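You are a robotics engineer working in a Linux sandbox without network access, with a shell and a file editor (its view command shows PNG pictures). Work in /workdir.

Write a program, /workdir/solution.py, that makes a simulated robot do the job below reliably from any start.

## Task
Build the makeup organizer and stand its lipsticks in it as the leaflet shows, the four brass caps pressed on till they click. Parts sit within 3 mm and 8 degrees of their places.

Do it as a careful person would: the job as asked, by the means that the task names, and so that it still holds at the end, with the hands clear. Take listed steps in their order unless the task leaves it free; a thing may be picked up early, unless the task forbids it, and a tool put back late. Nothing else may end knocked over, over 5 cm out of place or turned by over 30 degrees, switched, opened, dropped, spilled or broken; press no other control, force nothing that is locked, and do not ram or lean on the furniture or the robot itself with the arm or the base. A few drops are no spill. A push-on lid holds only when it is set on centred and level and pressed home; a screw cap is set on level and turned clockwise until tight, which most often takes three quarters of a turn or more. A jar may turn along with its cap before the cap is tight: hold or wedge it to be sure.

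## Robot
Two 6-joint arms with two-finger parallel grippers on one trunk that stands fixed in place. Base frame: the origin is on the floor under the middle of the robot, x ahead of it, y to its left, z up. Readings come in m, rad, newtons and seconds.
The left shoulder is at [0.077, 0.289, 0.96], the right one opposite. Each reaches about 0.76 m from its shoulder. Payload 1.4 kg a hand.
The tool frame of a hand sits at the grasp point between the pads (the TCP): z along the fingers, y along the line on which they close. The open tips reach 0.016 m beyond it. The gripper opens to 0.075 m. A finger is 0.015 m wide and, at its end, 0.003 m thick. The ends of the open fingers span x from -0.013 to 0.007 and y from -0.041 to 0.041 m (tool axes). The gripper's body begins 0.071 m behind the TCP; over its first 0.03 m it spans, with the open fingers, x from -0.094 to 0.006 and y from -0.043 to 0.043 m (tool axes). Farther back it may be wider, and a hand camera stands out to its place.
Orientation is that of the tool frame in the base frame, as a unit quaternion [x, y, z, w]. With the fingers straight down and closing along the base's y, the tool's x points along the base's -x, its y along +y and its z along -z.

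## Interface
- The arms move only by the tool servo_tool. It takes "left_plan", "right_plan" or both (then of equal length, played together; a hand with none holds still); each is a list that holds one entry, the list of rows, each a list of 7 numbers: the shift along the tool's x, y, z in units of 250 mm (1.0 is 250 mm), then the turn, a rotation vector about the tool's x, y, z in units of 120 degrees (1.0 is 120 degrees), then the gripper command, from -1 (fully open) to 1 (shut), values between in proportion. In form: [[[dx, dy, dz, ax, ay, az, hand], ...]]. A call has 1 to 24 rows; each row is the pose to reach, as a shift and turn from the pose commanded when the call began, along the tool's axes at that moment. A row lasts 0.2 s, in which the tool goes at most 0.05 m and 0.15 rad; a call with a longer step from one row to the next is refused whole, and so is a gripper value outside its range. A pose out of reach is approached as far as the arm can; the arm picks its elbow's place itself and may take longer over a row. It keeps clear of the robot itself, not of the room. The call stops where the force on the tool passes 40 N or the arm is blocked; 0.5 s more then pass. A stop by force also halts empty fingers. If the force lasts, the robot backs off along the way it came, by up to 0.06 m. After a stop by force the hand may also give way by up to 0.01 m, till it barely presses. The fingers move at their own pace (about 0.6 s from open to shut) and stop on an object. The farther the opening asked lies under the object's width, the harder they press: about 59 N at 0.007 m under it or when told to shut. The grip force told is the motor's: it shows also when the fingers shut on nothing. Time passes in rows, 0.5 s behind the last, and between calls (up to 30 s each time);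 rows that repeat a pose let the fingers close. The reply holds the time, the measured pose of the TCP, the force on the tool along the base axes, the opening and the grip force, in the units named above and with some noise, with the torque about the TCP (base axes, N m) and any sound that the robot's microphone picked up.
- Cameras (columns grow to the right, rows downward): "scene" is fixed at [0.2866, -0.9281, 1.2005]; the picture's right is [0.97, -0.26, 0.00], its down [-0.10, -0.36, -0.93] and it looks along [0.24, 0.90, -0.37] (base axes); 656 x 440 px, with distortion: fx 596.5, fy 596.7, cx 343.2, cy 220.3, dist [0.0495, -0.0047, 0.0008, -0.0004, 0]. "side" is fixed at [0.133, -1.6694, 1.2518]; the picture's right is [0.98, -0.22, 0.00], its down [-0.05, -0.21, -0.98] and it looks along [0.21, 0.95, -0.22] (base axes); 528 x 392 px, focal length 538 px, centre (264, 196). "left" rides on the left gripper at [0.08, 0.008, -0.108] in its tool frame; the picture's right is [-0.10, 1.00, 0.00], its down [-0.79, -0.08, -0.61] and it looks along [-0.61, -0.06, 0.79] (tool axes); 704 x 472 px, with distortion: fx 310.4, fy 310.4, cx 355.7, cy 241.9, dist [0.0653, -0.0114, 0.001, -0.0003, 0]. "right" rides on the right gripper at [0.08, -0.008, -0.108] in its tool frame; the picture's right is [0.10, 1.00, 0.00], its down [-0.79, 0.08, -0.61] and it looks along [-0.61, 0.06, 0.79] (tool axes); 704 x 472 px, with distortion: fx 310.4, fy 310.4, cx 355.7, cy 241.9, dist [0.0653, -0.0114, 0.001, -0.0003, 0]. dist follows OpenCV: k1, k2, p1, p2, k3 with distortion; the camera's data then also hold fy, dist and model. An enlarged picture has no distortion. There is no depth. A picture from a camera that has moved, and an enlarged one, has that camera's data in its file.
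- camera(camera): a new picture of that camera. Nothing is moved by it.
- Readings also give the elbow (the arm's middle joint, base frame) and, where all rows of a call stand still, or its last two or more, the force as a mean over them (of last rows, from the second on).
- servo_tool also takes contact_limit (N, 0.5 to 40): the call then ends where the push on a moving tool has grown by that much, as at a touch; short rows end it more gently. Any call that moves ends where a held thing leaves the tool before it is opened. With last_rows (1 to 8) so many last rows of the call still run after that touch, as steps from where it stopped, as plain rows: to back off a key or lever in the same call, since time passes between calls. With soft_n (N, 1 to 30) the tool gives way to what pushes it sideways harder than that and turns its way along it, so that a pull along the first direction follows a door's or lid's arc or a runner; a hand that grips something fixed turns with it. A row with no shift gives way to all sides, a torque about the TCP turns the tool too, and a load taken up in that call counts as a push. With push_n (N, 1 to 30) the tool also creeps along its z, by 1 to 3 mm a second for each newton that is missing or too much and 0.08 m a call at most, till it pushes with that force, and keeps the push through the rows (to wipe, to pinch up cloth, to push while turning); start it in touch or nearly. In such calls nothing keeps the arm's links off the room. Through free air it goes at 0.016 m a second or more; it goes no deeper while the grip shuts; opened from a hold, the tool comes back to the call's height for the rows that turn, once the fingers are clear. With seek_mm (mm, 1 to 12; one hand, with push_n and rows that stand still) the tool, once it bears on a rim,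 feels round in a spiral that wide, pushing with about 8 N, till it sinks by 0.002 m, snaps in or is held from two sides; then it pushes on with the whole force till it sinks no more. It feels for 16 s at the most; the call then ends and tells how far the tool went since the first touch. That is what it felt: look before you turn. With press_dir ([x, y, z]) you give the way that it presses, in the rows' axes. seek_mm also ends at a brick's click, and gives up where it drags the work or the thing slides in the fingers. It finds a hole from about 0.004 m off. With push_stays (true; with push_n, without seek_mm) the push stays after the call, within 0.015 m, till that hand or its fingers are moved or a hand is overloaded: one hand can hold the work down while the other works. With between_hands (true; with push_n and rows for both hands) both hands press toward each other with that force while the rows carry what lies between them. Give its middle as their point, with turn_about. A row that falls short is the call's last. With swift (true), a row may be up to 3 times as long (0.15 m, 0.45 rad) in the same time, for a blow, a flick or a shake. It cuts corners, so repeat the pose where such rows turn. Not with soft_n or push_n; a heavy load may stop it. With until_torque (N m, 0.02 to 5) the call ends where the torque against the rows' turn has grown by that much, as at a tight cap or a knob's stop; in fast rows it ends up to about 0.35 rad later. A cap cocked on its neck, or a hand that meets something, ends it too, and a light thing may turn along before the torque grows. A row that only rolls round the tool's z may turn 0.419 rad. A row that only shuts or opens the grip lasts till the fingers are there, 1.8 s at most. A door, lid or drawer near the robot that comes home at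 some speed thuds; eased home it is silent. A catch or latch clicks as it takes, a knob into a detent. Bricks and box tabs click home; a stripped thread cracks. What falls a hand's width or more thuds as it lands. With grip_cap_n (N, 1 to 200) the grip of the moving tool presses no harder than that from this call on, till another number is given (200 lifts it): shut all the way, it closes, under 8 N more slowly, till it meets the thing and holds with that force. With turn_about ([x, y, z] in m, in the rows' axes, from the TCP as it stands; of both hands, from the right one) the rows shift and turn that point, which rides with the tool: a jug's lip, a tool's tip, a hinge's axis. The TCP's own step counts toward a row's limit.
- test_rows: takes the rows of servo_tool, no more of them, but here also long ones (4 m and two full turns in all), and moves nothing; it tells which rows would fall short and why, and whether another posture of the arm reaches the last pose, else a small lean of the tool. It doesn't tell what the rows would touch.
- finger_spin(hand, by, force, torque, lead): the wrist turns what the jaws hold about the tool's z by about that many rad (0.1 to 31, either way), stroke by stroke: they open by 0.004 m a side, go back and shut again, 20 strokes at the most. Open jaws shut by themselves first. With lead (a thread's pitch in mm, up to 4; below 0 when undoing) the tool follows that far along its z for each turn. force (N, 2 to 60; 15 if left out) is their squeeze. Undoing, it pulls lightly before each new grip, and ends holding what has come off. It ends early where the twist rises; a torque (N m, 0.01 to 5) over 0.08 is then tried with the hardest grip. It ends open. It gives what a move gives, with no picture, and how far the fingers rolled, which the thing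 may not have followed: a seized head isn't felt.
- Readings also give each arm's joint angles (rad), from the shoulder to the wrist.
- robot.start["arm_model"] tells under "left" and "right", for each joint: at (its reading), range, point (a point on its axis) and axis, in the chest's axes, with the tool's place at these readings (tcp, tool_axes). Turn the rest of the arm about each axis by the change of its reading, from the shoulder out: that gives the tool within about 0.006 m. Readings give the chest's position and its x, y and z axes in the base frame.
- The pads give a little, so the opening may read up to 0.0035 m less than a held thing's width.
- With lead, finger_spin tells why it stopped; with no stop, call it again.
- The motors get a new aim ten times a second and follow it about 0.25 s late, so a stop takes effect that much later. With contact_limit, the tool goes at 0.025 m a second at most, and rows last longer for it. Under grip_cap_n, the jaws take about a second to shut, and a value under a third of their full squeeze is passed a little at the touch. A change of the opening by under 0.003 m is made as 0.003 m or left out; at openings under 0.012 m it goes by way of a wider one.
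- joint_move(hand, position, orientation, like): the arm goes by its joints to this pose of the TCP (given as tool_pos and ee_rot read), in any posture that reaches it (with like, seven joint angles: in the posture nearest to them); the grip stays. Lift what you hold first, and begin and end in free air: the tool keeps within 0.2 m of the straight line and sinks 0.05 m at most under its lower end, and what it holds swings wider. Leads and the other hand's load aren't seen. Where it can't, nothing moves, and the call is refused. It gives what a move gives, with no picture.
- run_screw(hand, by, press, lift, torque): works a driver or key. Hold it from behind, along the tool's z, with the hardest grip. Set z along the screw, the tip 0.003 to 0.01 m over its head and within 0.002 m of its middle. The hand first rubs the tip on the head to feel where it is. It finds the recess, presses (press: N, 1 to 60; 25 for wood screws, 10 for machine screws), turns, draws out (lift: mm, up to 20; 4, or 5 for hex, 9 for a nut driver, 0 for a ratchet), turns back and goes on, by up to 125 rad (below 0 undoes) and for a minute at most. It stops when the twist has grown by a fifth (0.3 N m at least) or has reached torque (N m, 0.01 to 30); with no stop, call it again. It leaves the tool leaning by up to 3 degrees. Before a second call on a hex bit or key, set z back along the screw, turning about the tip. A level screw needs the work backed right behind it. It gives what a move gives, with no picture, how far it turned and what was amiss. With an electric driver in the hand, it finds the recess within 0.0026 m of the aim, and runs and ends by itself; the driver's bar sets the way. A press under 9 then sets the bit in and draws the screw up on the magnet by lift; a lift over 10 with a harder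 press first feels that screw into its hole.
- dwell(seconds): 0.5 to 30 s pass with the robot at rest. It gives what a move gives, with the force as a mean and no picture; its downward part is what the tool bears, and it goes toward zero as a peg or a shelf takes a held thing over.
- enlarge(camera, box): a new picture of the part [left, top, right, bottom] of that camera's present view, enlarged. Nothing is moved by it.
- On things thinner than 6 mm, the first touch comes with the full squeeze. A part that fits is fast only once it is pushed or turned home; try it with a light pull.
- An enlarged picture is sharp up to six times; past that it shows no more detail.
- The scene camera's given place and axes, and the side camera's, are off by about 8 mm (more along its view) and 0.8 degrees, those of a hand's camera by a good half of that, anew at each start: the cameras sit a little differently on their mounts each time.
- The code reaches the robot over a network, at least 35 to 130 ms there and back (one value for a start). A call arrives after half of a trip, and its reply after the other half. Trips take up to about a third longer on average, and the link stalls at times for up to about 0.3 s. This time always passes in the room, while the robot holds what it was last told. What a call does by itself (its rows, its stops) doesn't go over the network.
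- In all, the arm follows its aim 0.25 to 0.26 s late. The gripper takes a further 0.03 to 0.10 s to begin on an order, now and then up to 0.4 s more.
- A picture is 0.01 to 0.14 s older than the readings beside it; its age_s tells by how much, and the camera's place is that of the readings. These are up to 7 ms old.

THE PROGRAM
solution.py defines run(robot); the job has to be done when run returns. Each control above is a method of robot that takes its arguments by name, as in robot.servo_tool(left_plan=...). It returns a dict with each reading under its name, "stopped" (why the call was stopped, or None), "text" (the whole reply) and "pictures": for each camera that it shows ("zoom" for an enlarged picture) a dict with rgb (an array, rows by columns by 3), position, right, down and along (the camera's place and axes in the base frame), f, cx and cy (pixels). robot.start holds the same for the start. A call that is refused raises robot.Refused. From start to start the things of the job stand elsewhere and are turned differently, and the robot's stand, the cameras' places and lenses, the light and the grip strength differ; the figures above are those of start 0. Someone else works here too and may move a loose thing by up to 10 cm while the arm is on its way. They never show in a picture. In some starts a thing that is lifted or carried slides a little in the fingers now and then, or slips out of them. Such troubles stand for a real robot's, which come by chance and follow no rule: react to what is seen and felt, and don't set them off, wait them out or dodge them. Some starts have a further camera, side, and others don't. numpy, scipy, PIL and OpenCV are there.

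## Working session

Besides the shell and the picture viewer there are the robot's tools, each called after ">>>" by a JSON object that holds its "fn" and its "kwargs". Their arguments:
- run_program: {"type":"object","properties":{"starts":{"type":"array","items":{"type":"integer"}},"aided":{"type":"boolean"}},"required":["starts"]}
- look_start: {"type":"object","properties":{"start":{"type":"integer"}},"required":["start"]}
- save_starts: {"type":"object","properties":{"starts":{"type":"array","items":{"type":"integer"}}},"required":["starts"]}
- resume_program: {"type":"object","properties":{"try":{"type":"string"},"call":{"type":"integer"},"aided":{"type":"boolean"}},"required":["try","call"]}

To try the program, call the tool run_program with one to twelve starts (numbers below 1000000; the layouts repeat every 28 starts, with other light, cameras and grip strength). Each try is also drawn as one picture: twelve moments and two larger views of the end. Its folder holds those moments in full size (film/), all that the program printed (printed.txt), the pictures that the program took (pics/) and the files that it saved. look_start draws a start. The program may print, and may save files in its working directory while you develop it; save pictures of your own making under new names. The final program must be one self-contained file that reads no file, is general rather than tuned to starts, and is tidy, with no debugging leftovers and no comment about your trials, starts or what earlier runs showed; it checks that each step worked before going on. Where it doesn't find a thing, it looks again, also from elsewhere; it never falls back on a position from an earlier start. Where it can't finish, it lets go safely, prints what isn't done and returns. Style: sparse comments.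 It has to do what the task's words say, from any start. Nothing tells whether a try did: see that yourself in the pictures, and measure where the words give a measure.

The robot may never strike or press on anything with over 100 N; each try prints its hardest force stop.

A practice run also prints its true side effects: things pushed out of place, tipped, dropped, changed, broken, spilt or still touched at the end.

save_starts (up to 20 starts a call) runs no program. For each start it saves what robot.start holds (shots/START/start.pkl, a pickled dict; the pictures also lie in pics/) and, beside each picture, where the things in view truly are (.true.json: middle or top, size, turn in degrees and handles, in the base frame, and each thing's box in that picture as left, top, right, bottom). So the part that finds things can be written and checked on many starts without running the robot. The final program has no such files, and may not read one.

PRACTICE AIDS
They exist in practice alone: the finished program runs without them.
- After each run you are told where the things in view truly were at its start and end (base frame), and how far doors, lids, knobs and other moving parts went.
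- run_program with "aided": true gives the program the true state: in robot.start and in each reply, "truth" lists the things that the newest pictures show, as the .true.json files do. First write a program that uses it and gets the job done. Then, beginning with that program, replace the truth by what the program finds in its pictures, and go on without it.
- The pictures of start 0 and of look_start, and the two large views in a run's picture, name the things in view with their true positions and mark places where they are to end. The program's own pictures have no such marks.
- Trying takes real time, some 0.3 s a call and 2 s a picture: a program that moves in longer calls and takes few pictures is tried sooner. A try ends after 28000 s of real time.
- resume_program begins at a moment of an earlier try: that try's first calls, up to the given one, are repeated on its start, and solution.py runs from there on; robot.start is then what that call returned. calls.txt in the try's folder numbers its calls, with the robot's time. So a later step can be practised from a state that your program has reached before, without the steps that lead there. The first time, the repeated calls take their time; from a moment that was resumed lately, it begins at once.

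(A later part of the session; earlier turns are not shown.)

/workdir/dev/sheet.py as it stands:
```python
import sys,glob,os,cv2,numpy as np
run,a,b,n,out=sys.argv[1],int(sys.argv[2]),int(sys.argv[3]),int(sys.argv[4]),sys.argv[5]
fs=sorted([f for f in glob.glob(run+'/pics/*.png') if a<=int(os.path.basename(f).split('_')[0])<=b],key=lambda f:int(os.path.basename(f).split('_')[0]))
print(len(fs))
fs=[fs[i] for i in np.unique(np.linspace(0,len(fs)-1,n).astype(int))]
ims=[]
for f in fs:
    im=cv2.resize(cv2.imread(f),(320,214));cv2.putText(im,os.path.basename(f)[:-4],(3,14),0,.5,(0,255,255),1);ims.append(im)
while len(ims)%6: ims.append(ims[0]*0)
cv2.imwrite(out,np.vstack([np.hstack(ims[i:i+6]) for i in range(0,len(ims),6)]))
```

View /workdir/runs/039_start317/film.png

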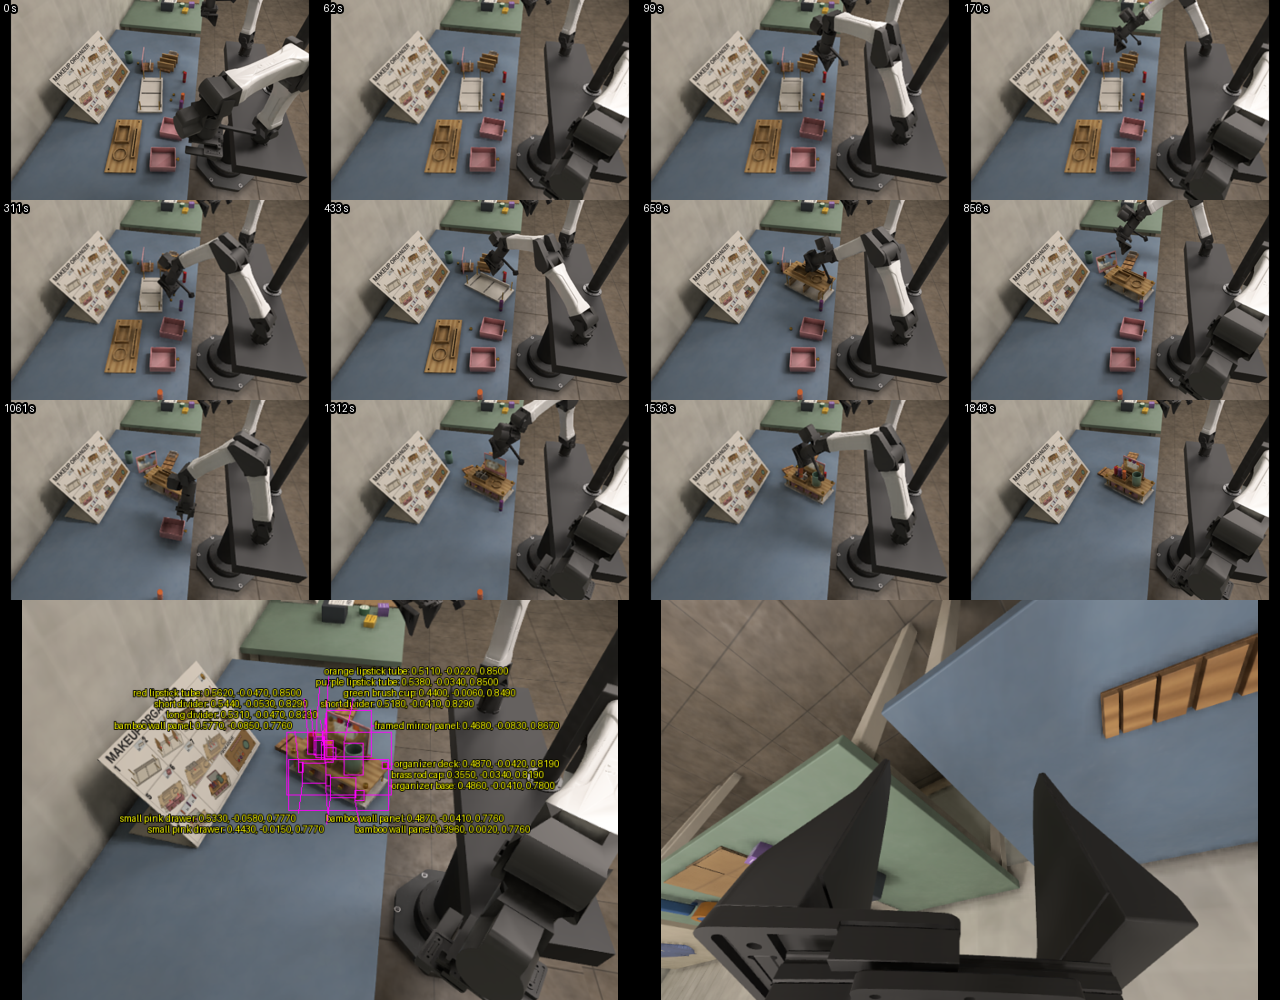

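View /workdir/runs/039_start316/film.png

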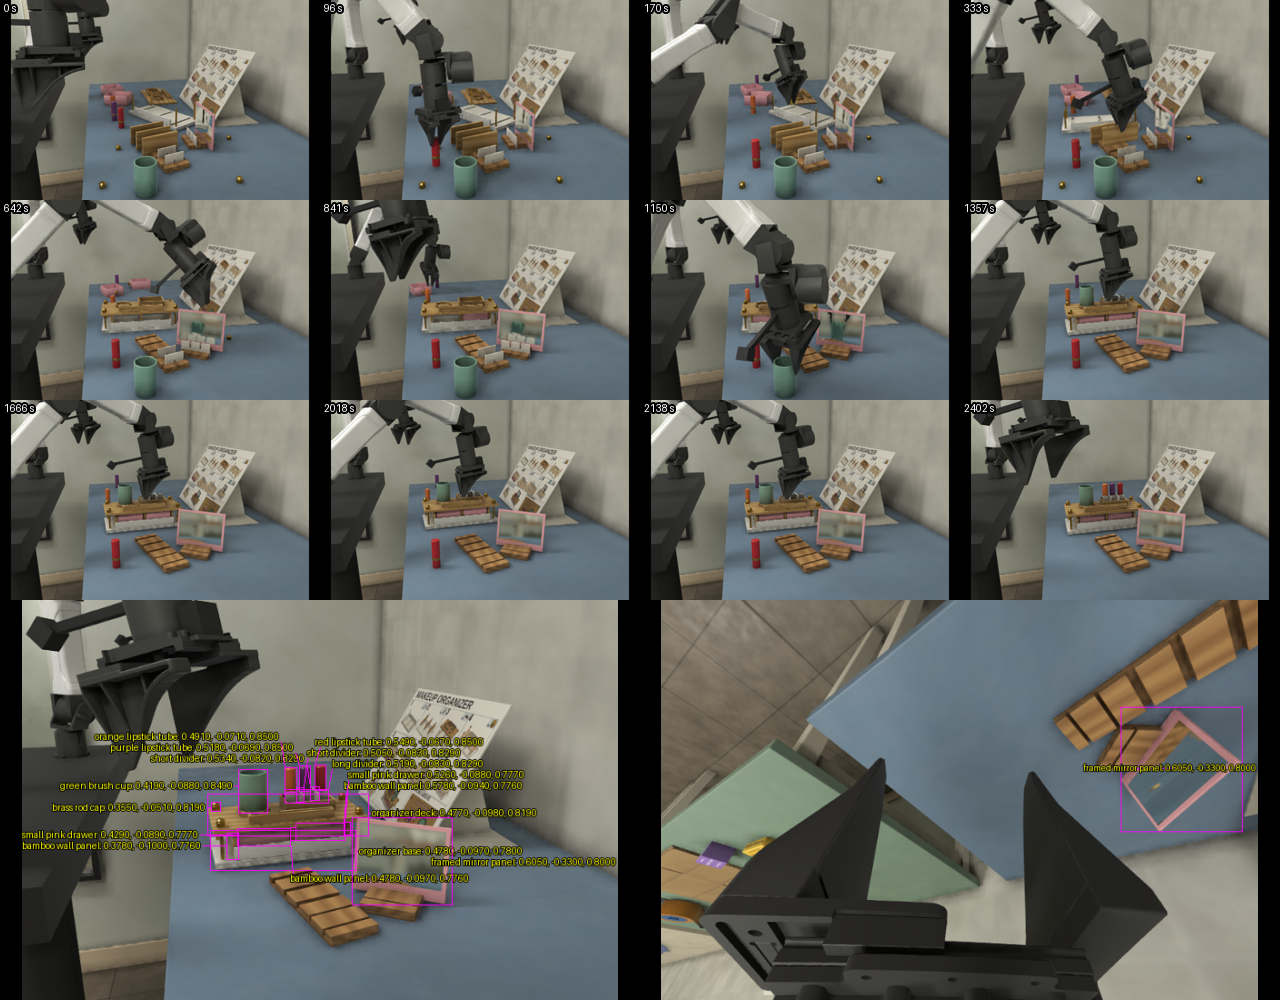

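View /workdir/runs/039_start314/film.png

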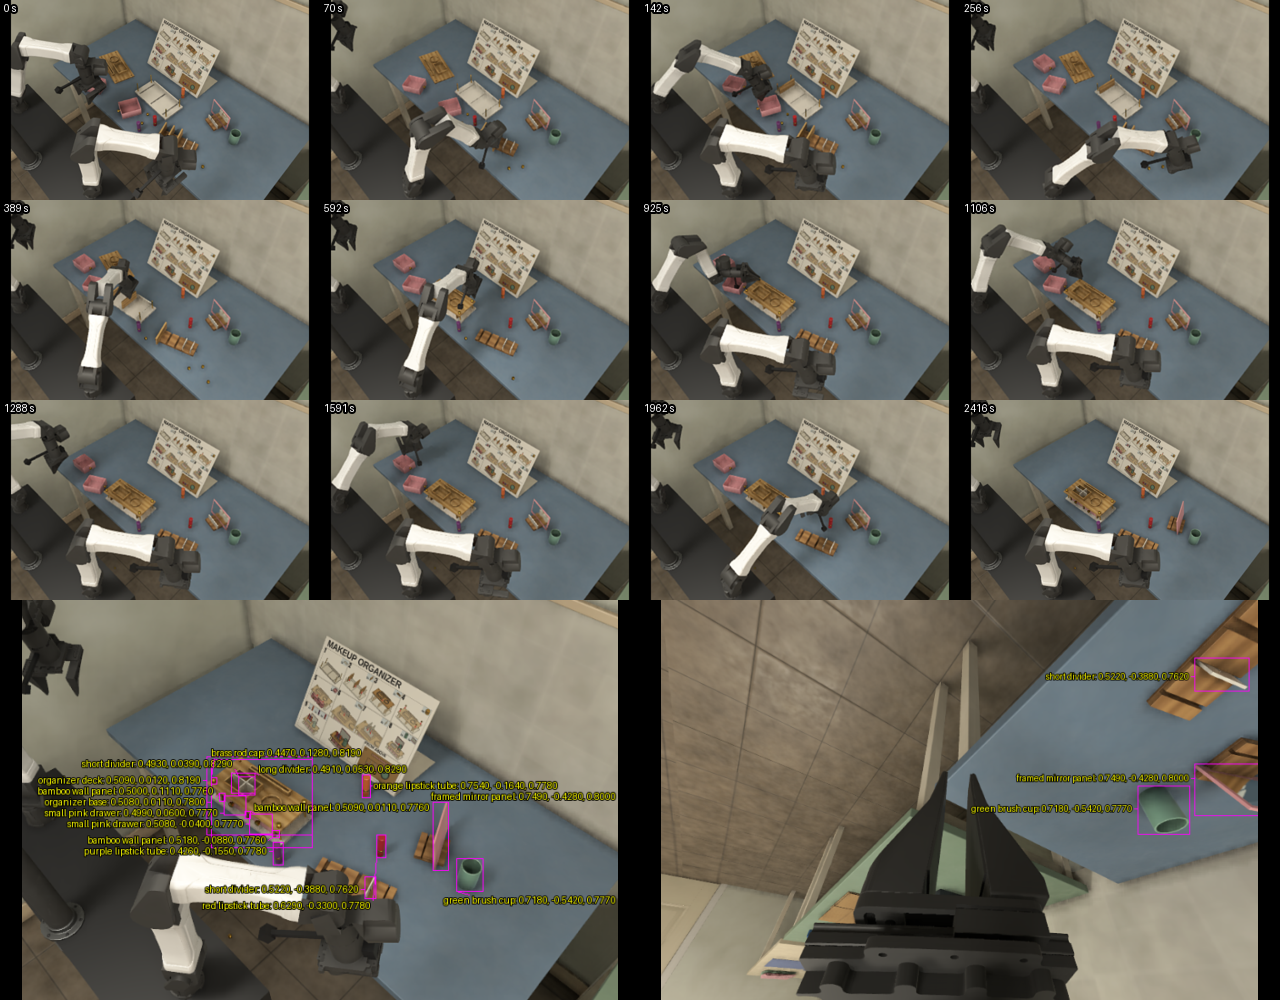

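View /workdir/runs/039_start321/film.png

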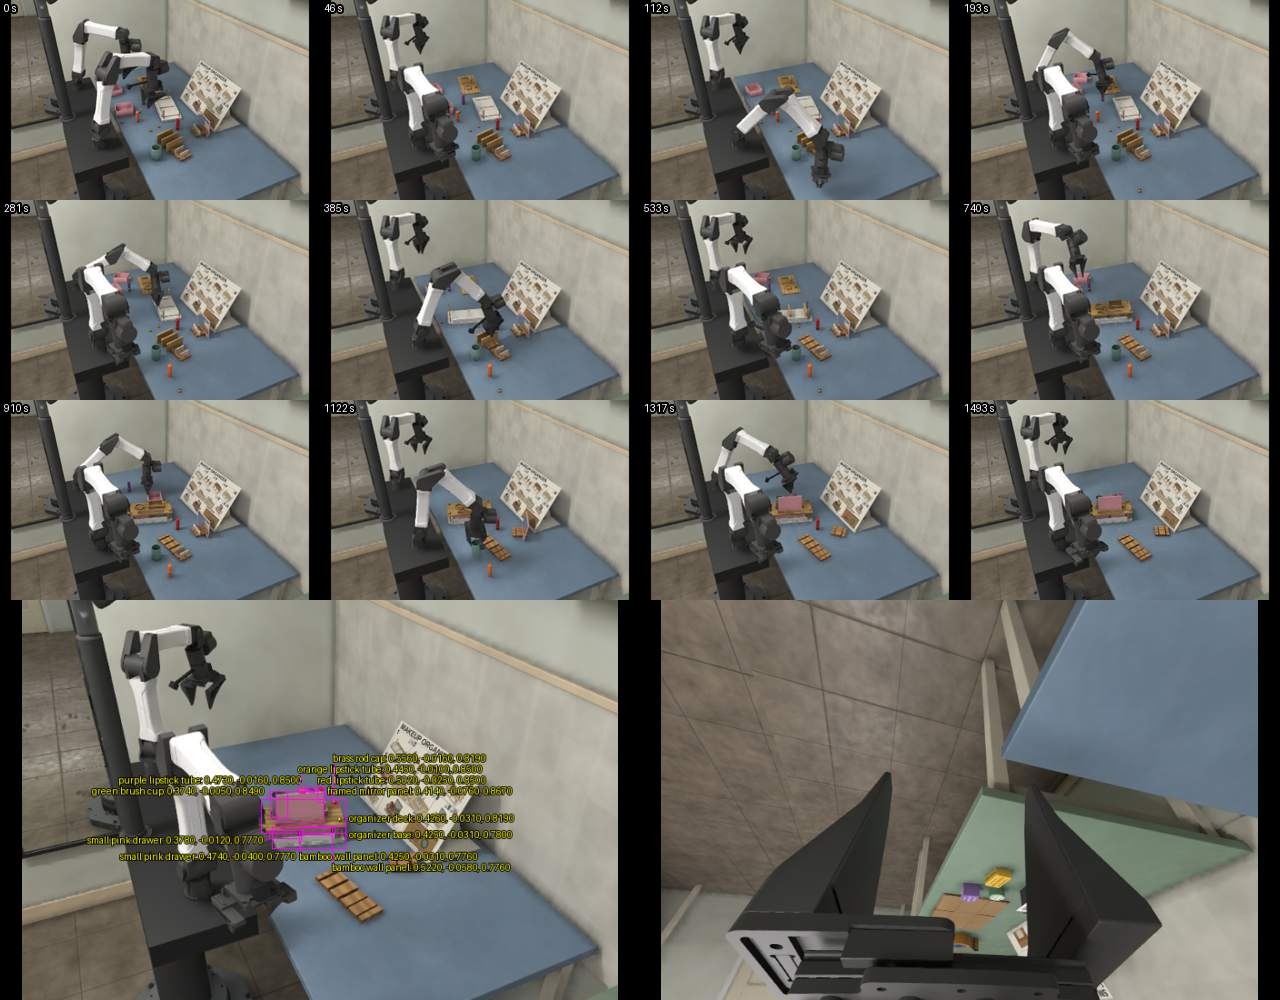

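```bash
cd /workdir; cmp solution.py runs/039_start323/solution.py && echo same; grep -nE "open\(|pickle|truth|imread|imwrite|^import|^from" solution.py; grep -nE "^\s*#" solution.py | grep -v -- '-----'; python dev/sheet.py runs/039_start314 330 900 48 /tmp/s314.png
```

```text
same
6:import heapq
7:import itertools
8:from collections import Counter
10:import cv2
11:import numpy as np
12:from scipy.spatial import ConvexHull
13:from scipy.spatial.transform import Rotation
117:# Log red/green and blue/green against the table's, their spreads, and the range of log brightness.
308:# A part's frame is under its middle; x runs to the right as seen from the organizer's front, y to its back.
614:            # The samples of one edge share the error of the model.
891:            # A nearly straight elbow hardly moves the tool, and does not follow small orders.
1169:            # A small loose thing of which little shows is easily drawn onto its neighbour.
1221:        # The outline then settles on the edges between the sheet and whatever is not white.
1289:        # The last tilt of each pinch is the one at which the hand just clears the table.
1298:        # Under a hand that leans back, the camera sees a cap end on and can't tell its tilt.
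1901:# Length, bearing from the leading corner to the other, and tilt of the plates that go in corner first.
2007:            # It has slid down beside its rod or its ribs.
2478:            # The plate has come out of its slot, and stands where the hand left it.
2527:            # Each wall narrows the way to the next seats, so the hardest goes first.
2685:                # The rest goes on without a part that is lost, that can't be moved or that stands in its seat badly.
177
```

View /tmp/s314.png

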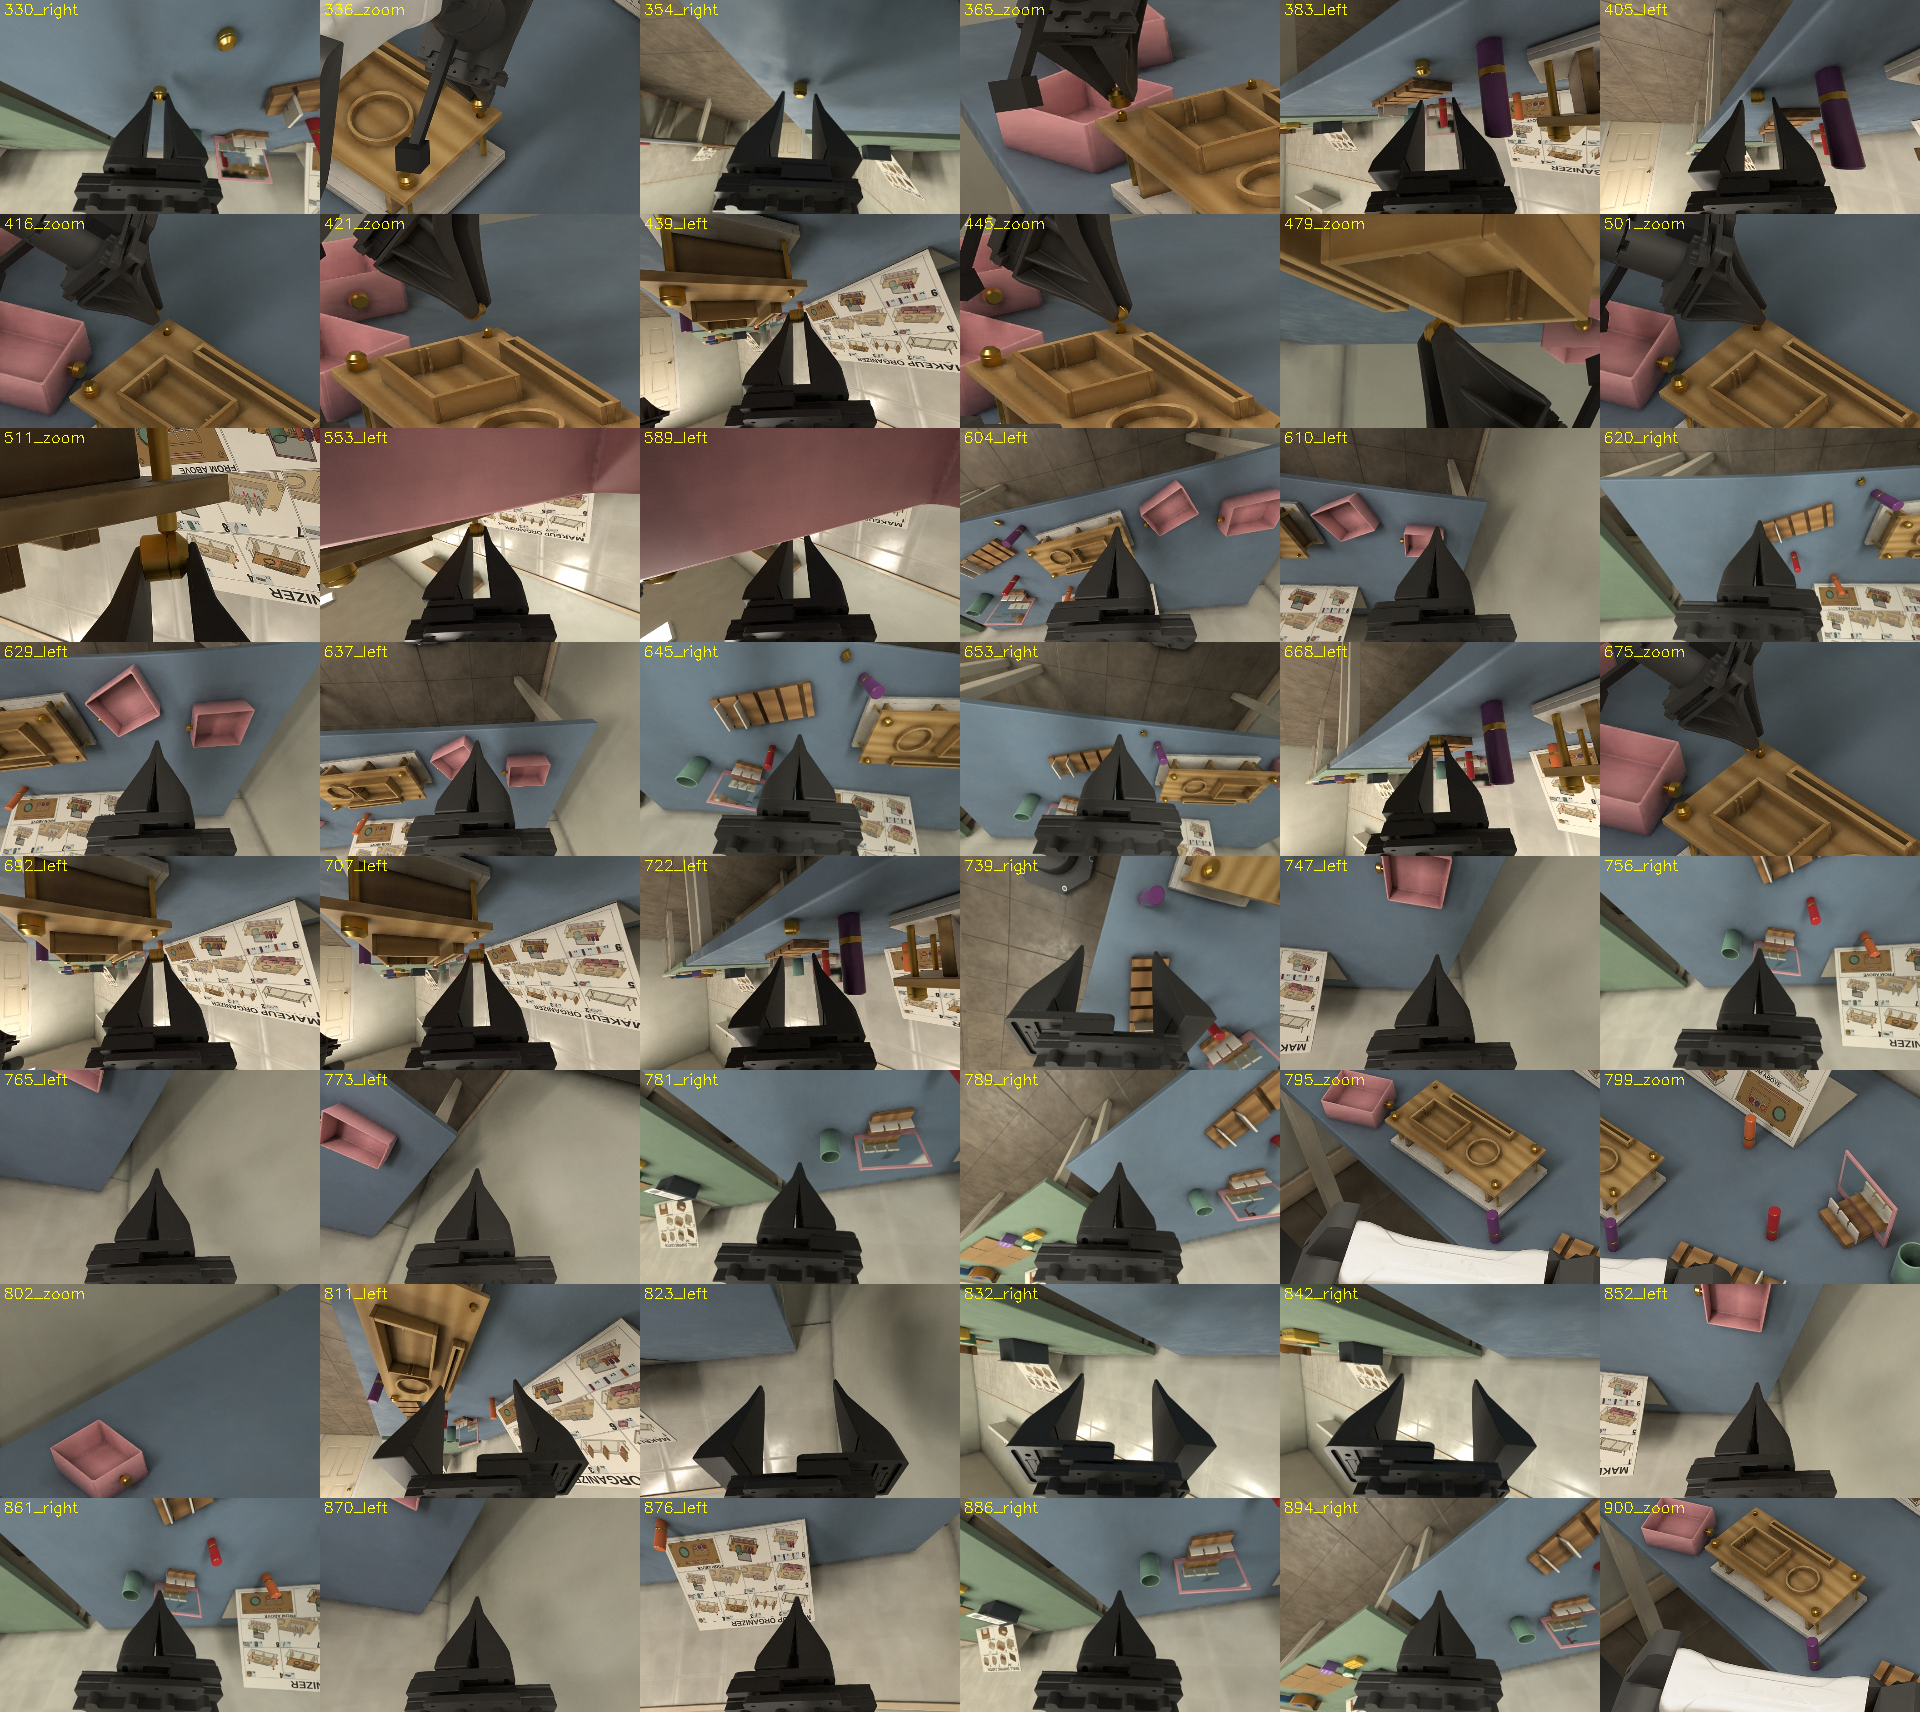

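```bash
cd /workdir && cmp solution.py dev/final_039.py && echo same && python3 -m py_compile solution.py && echo compiles && wc -l solution.py && grep -nE "open\(|truth|pickle|imwrite|np\.(save|load)" solution.py | head
```

```text
same
compiles
2714 solution.py
```

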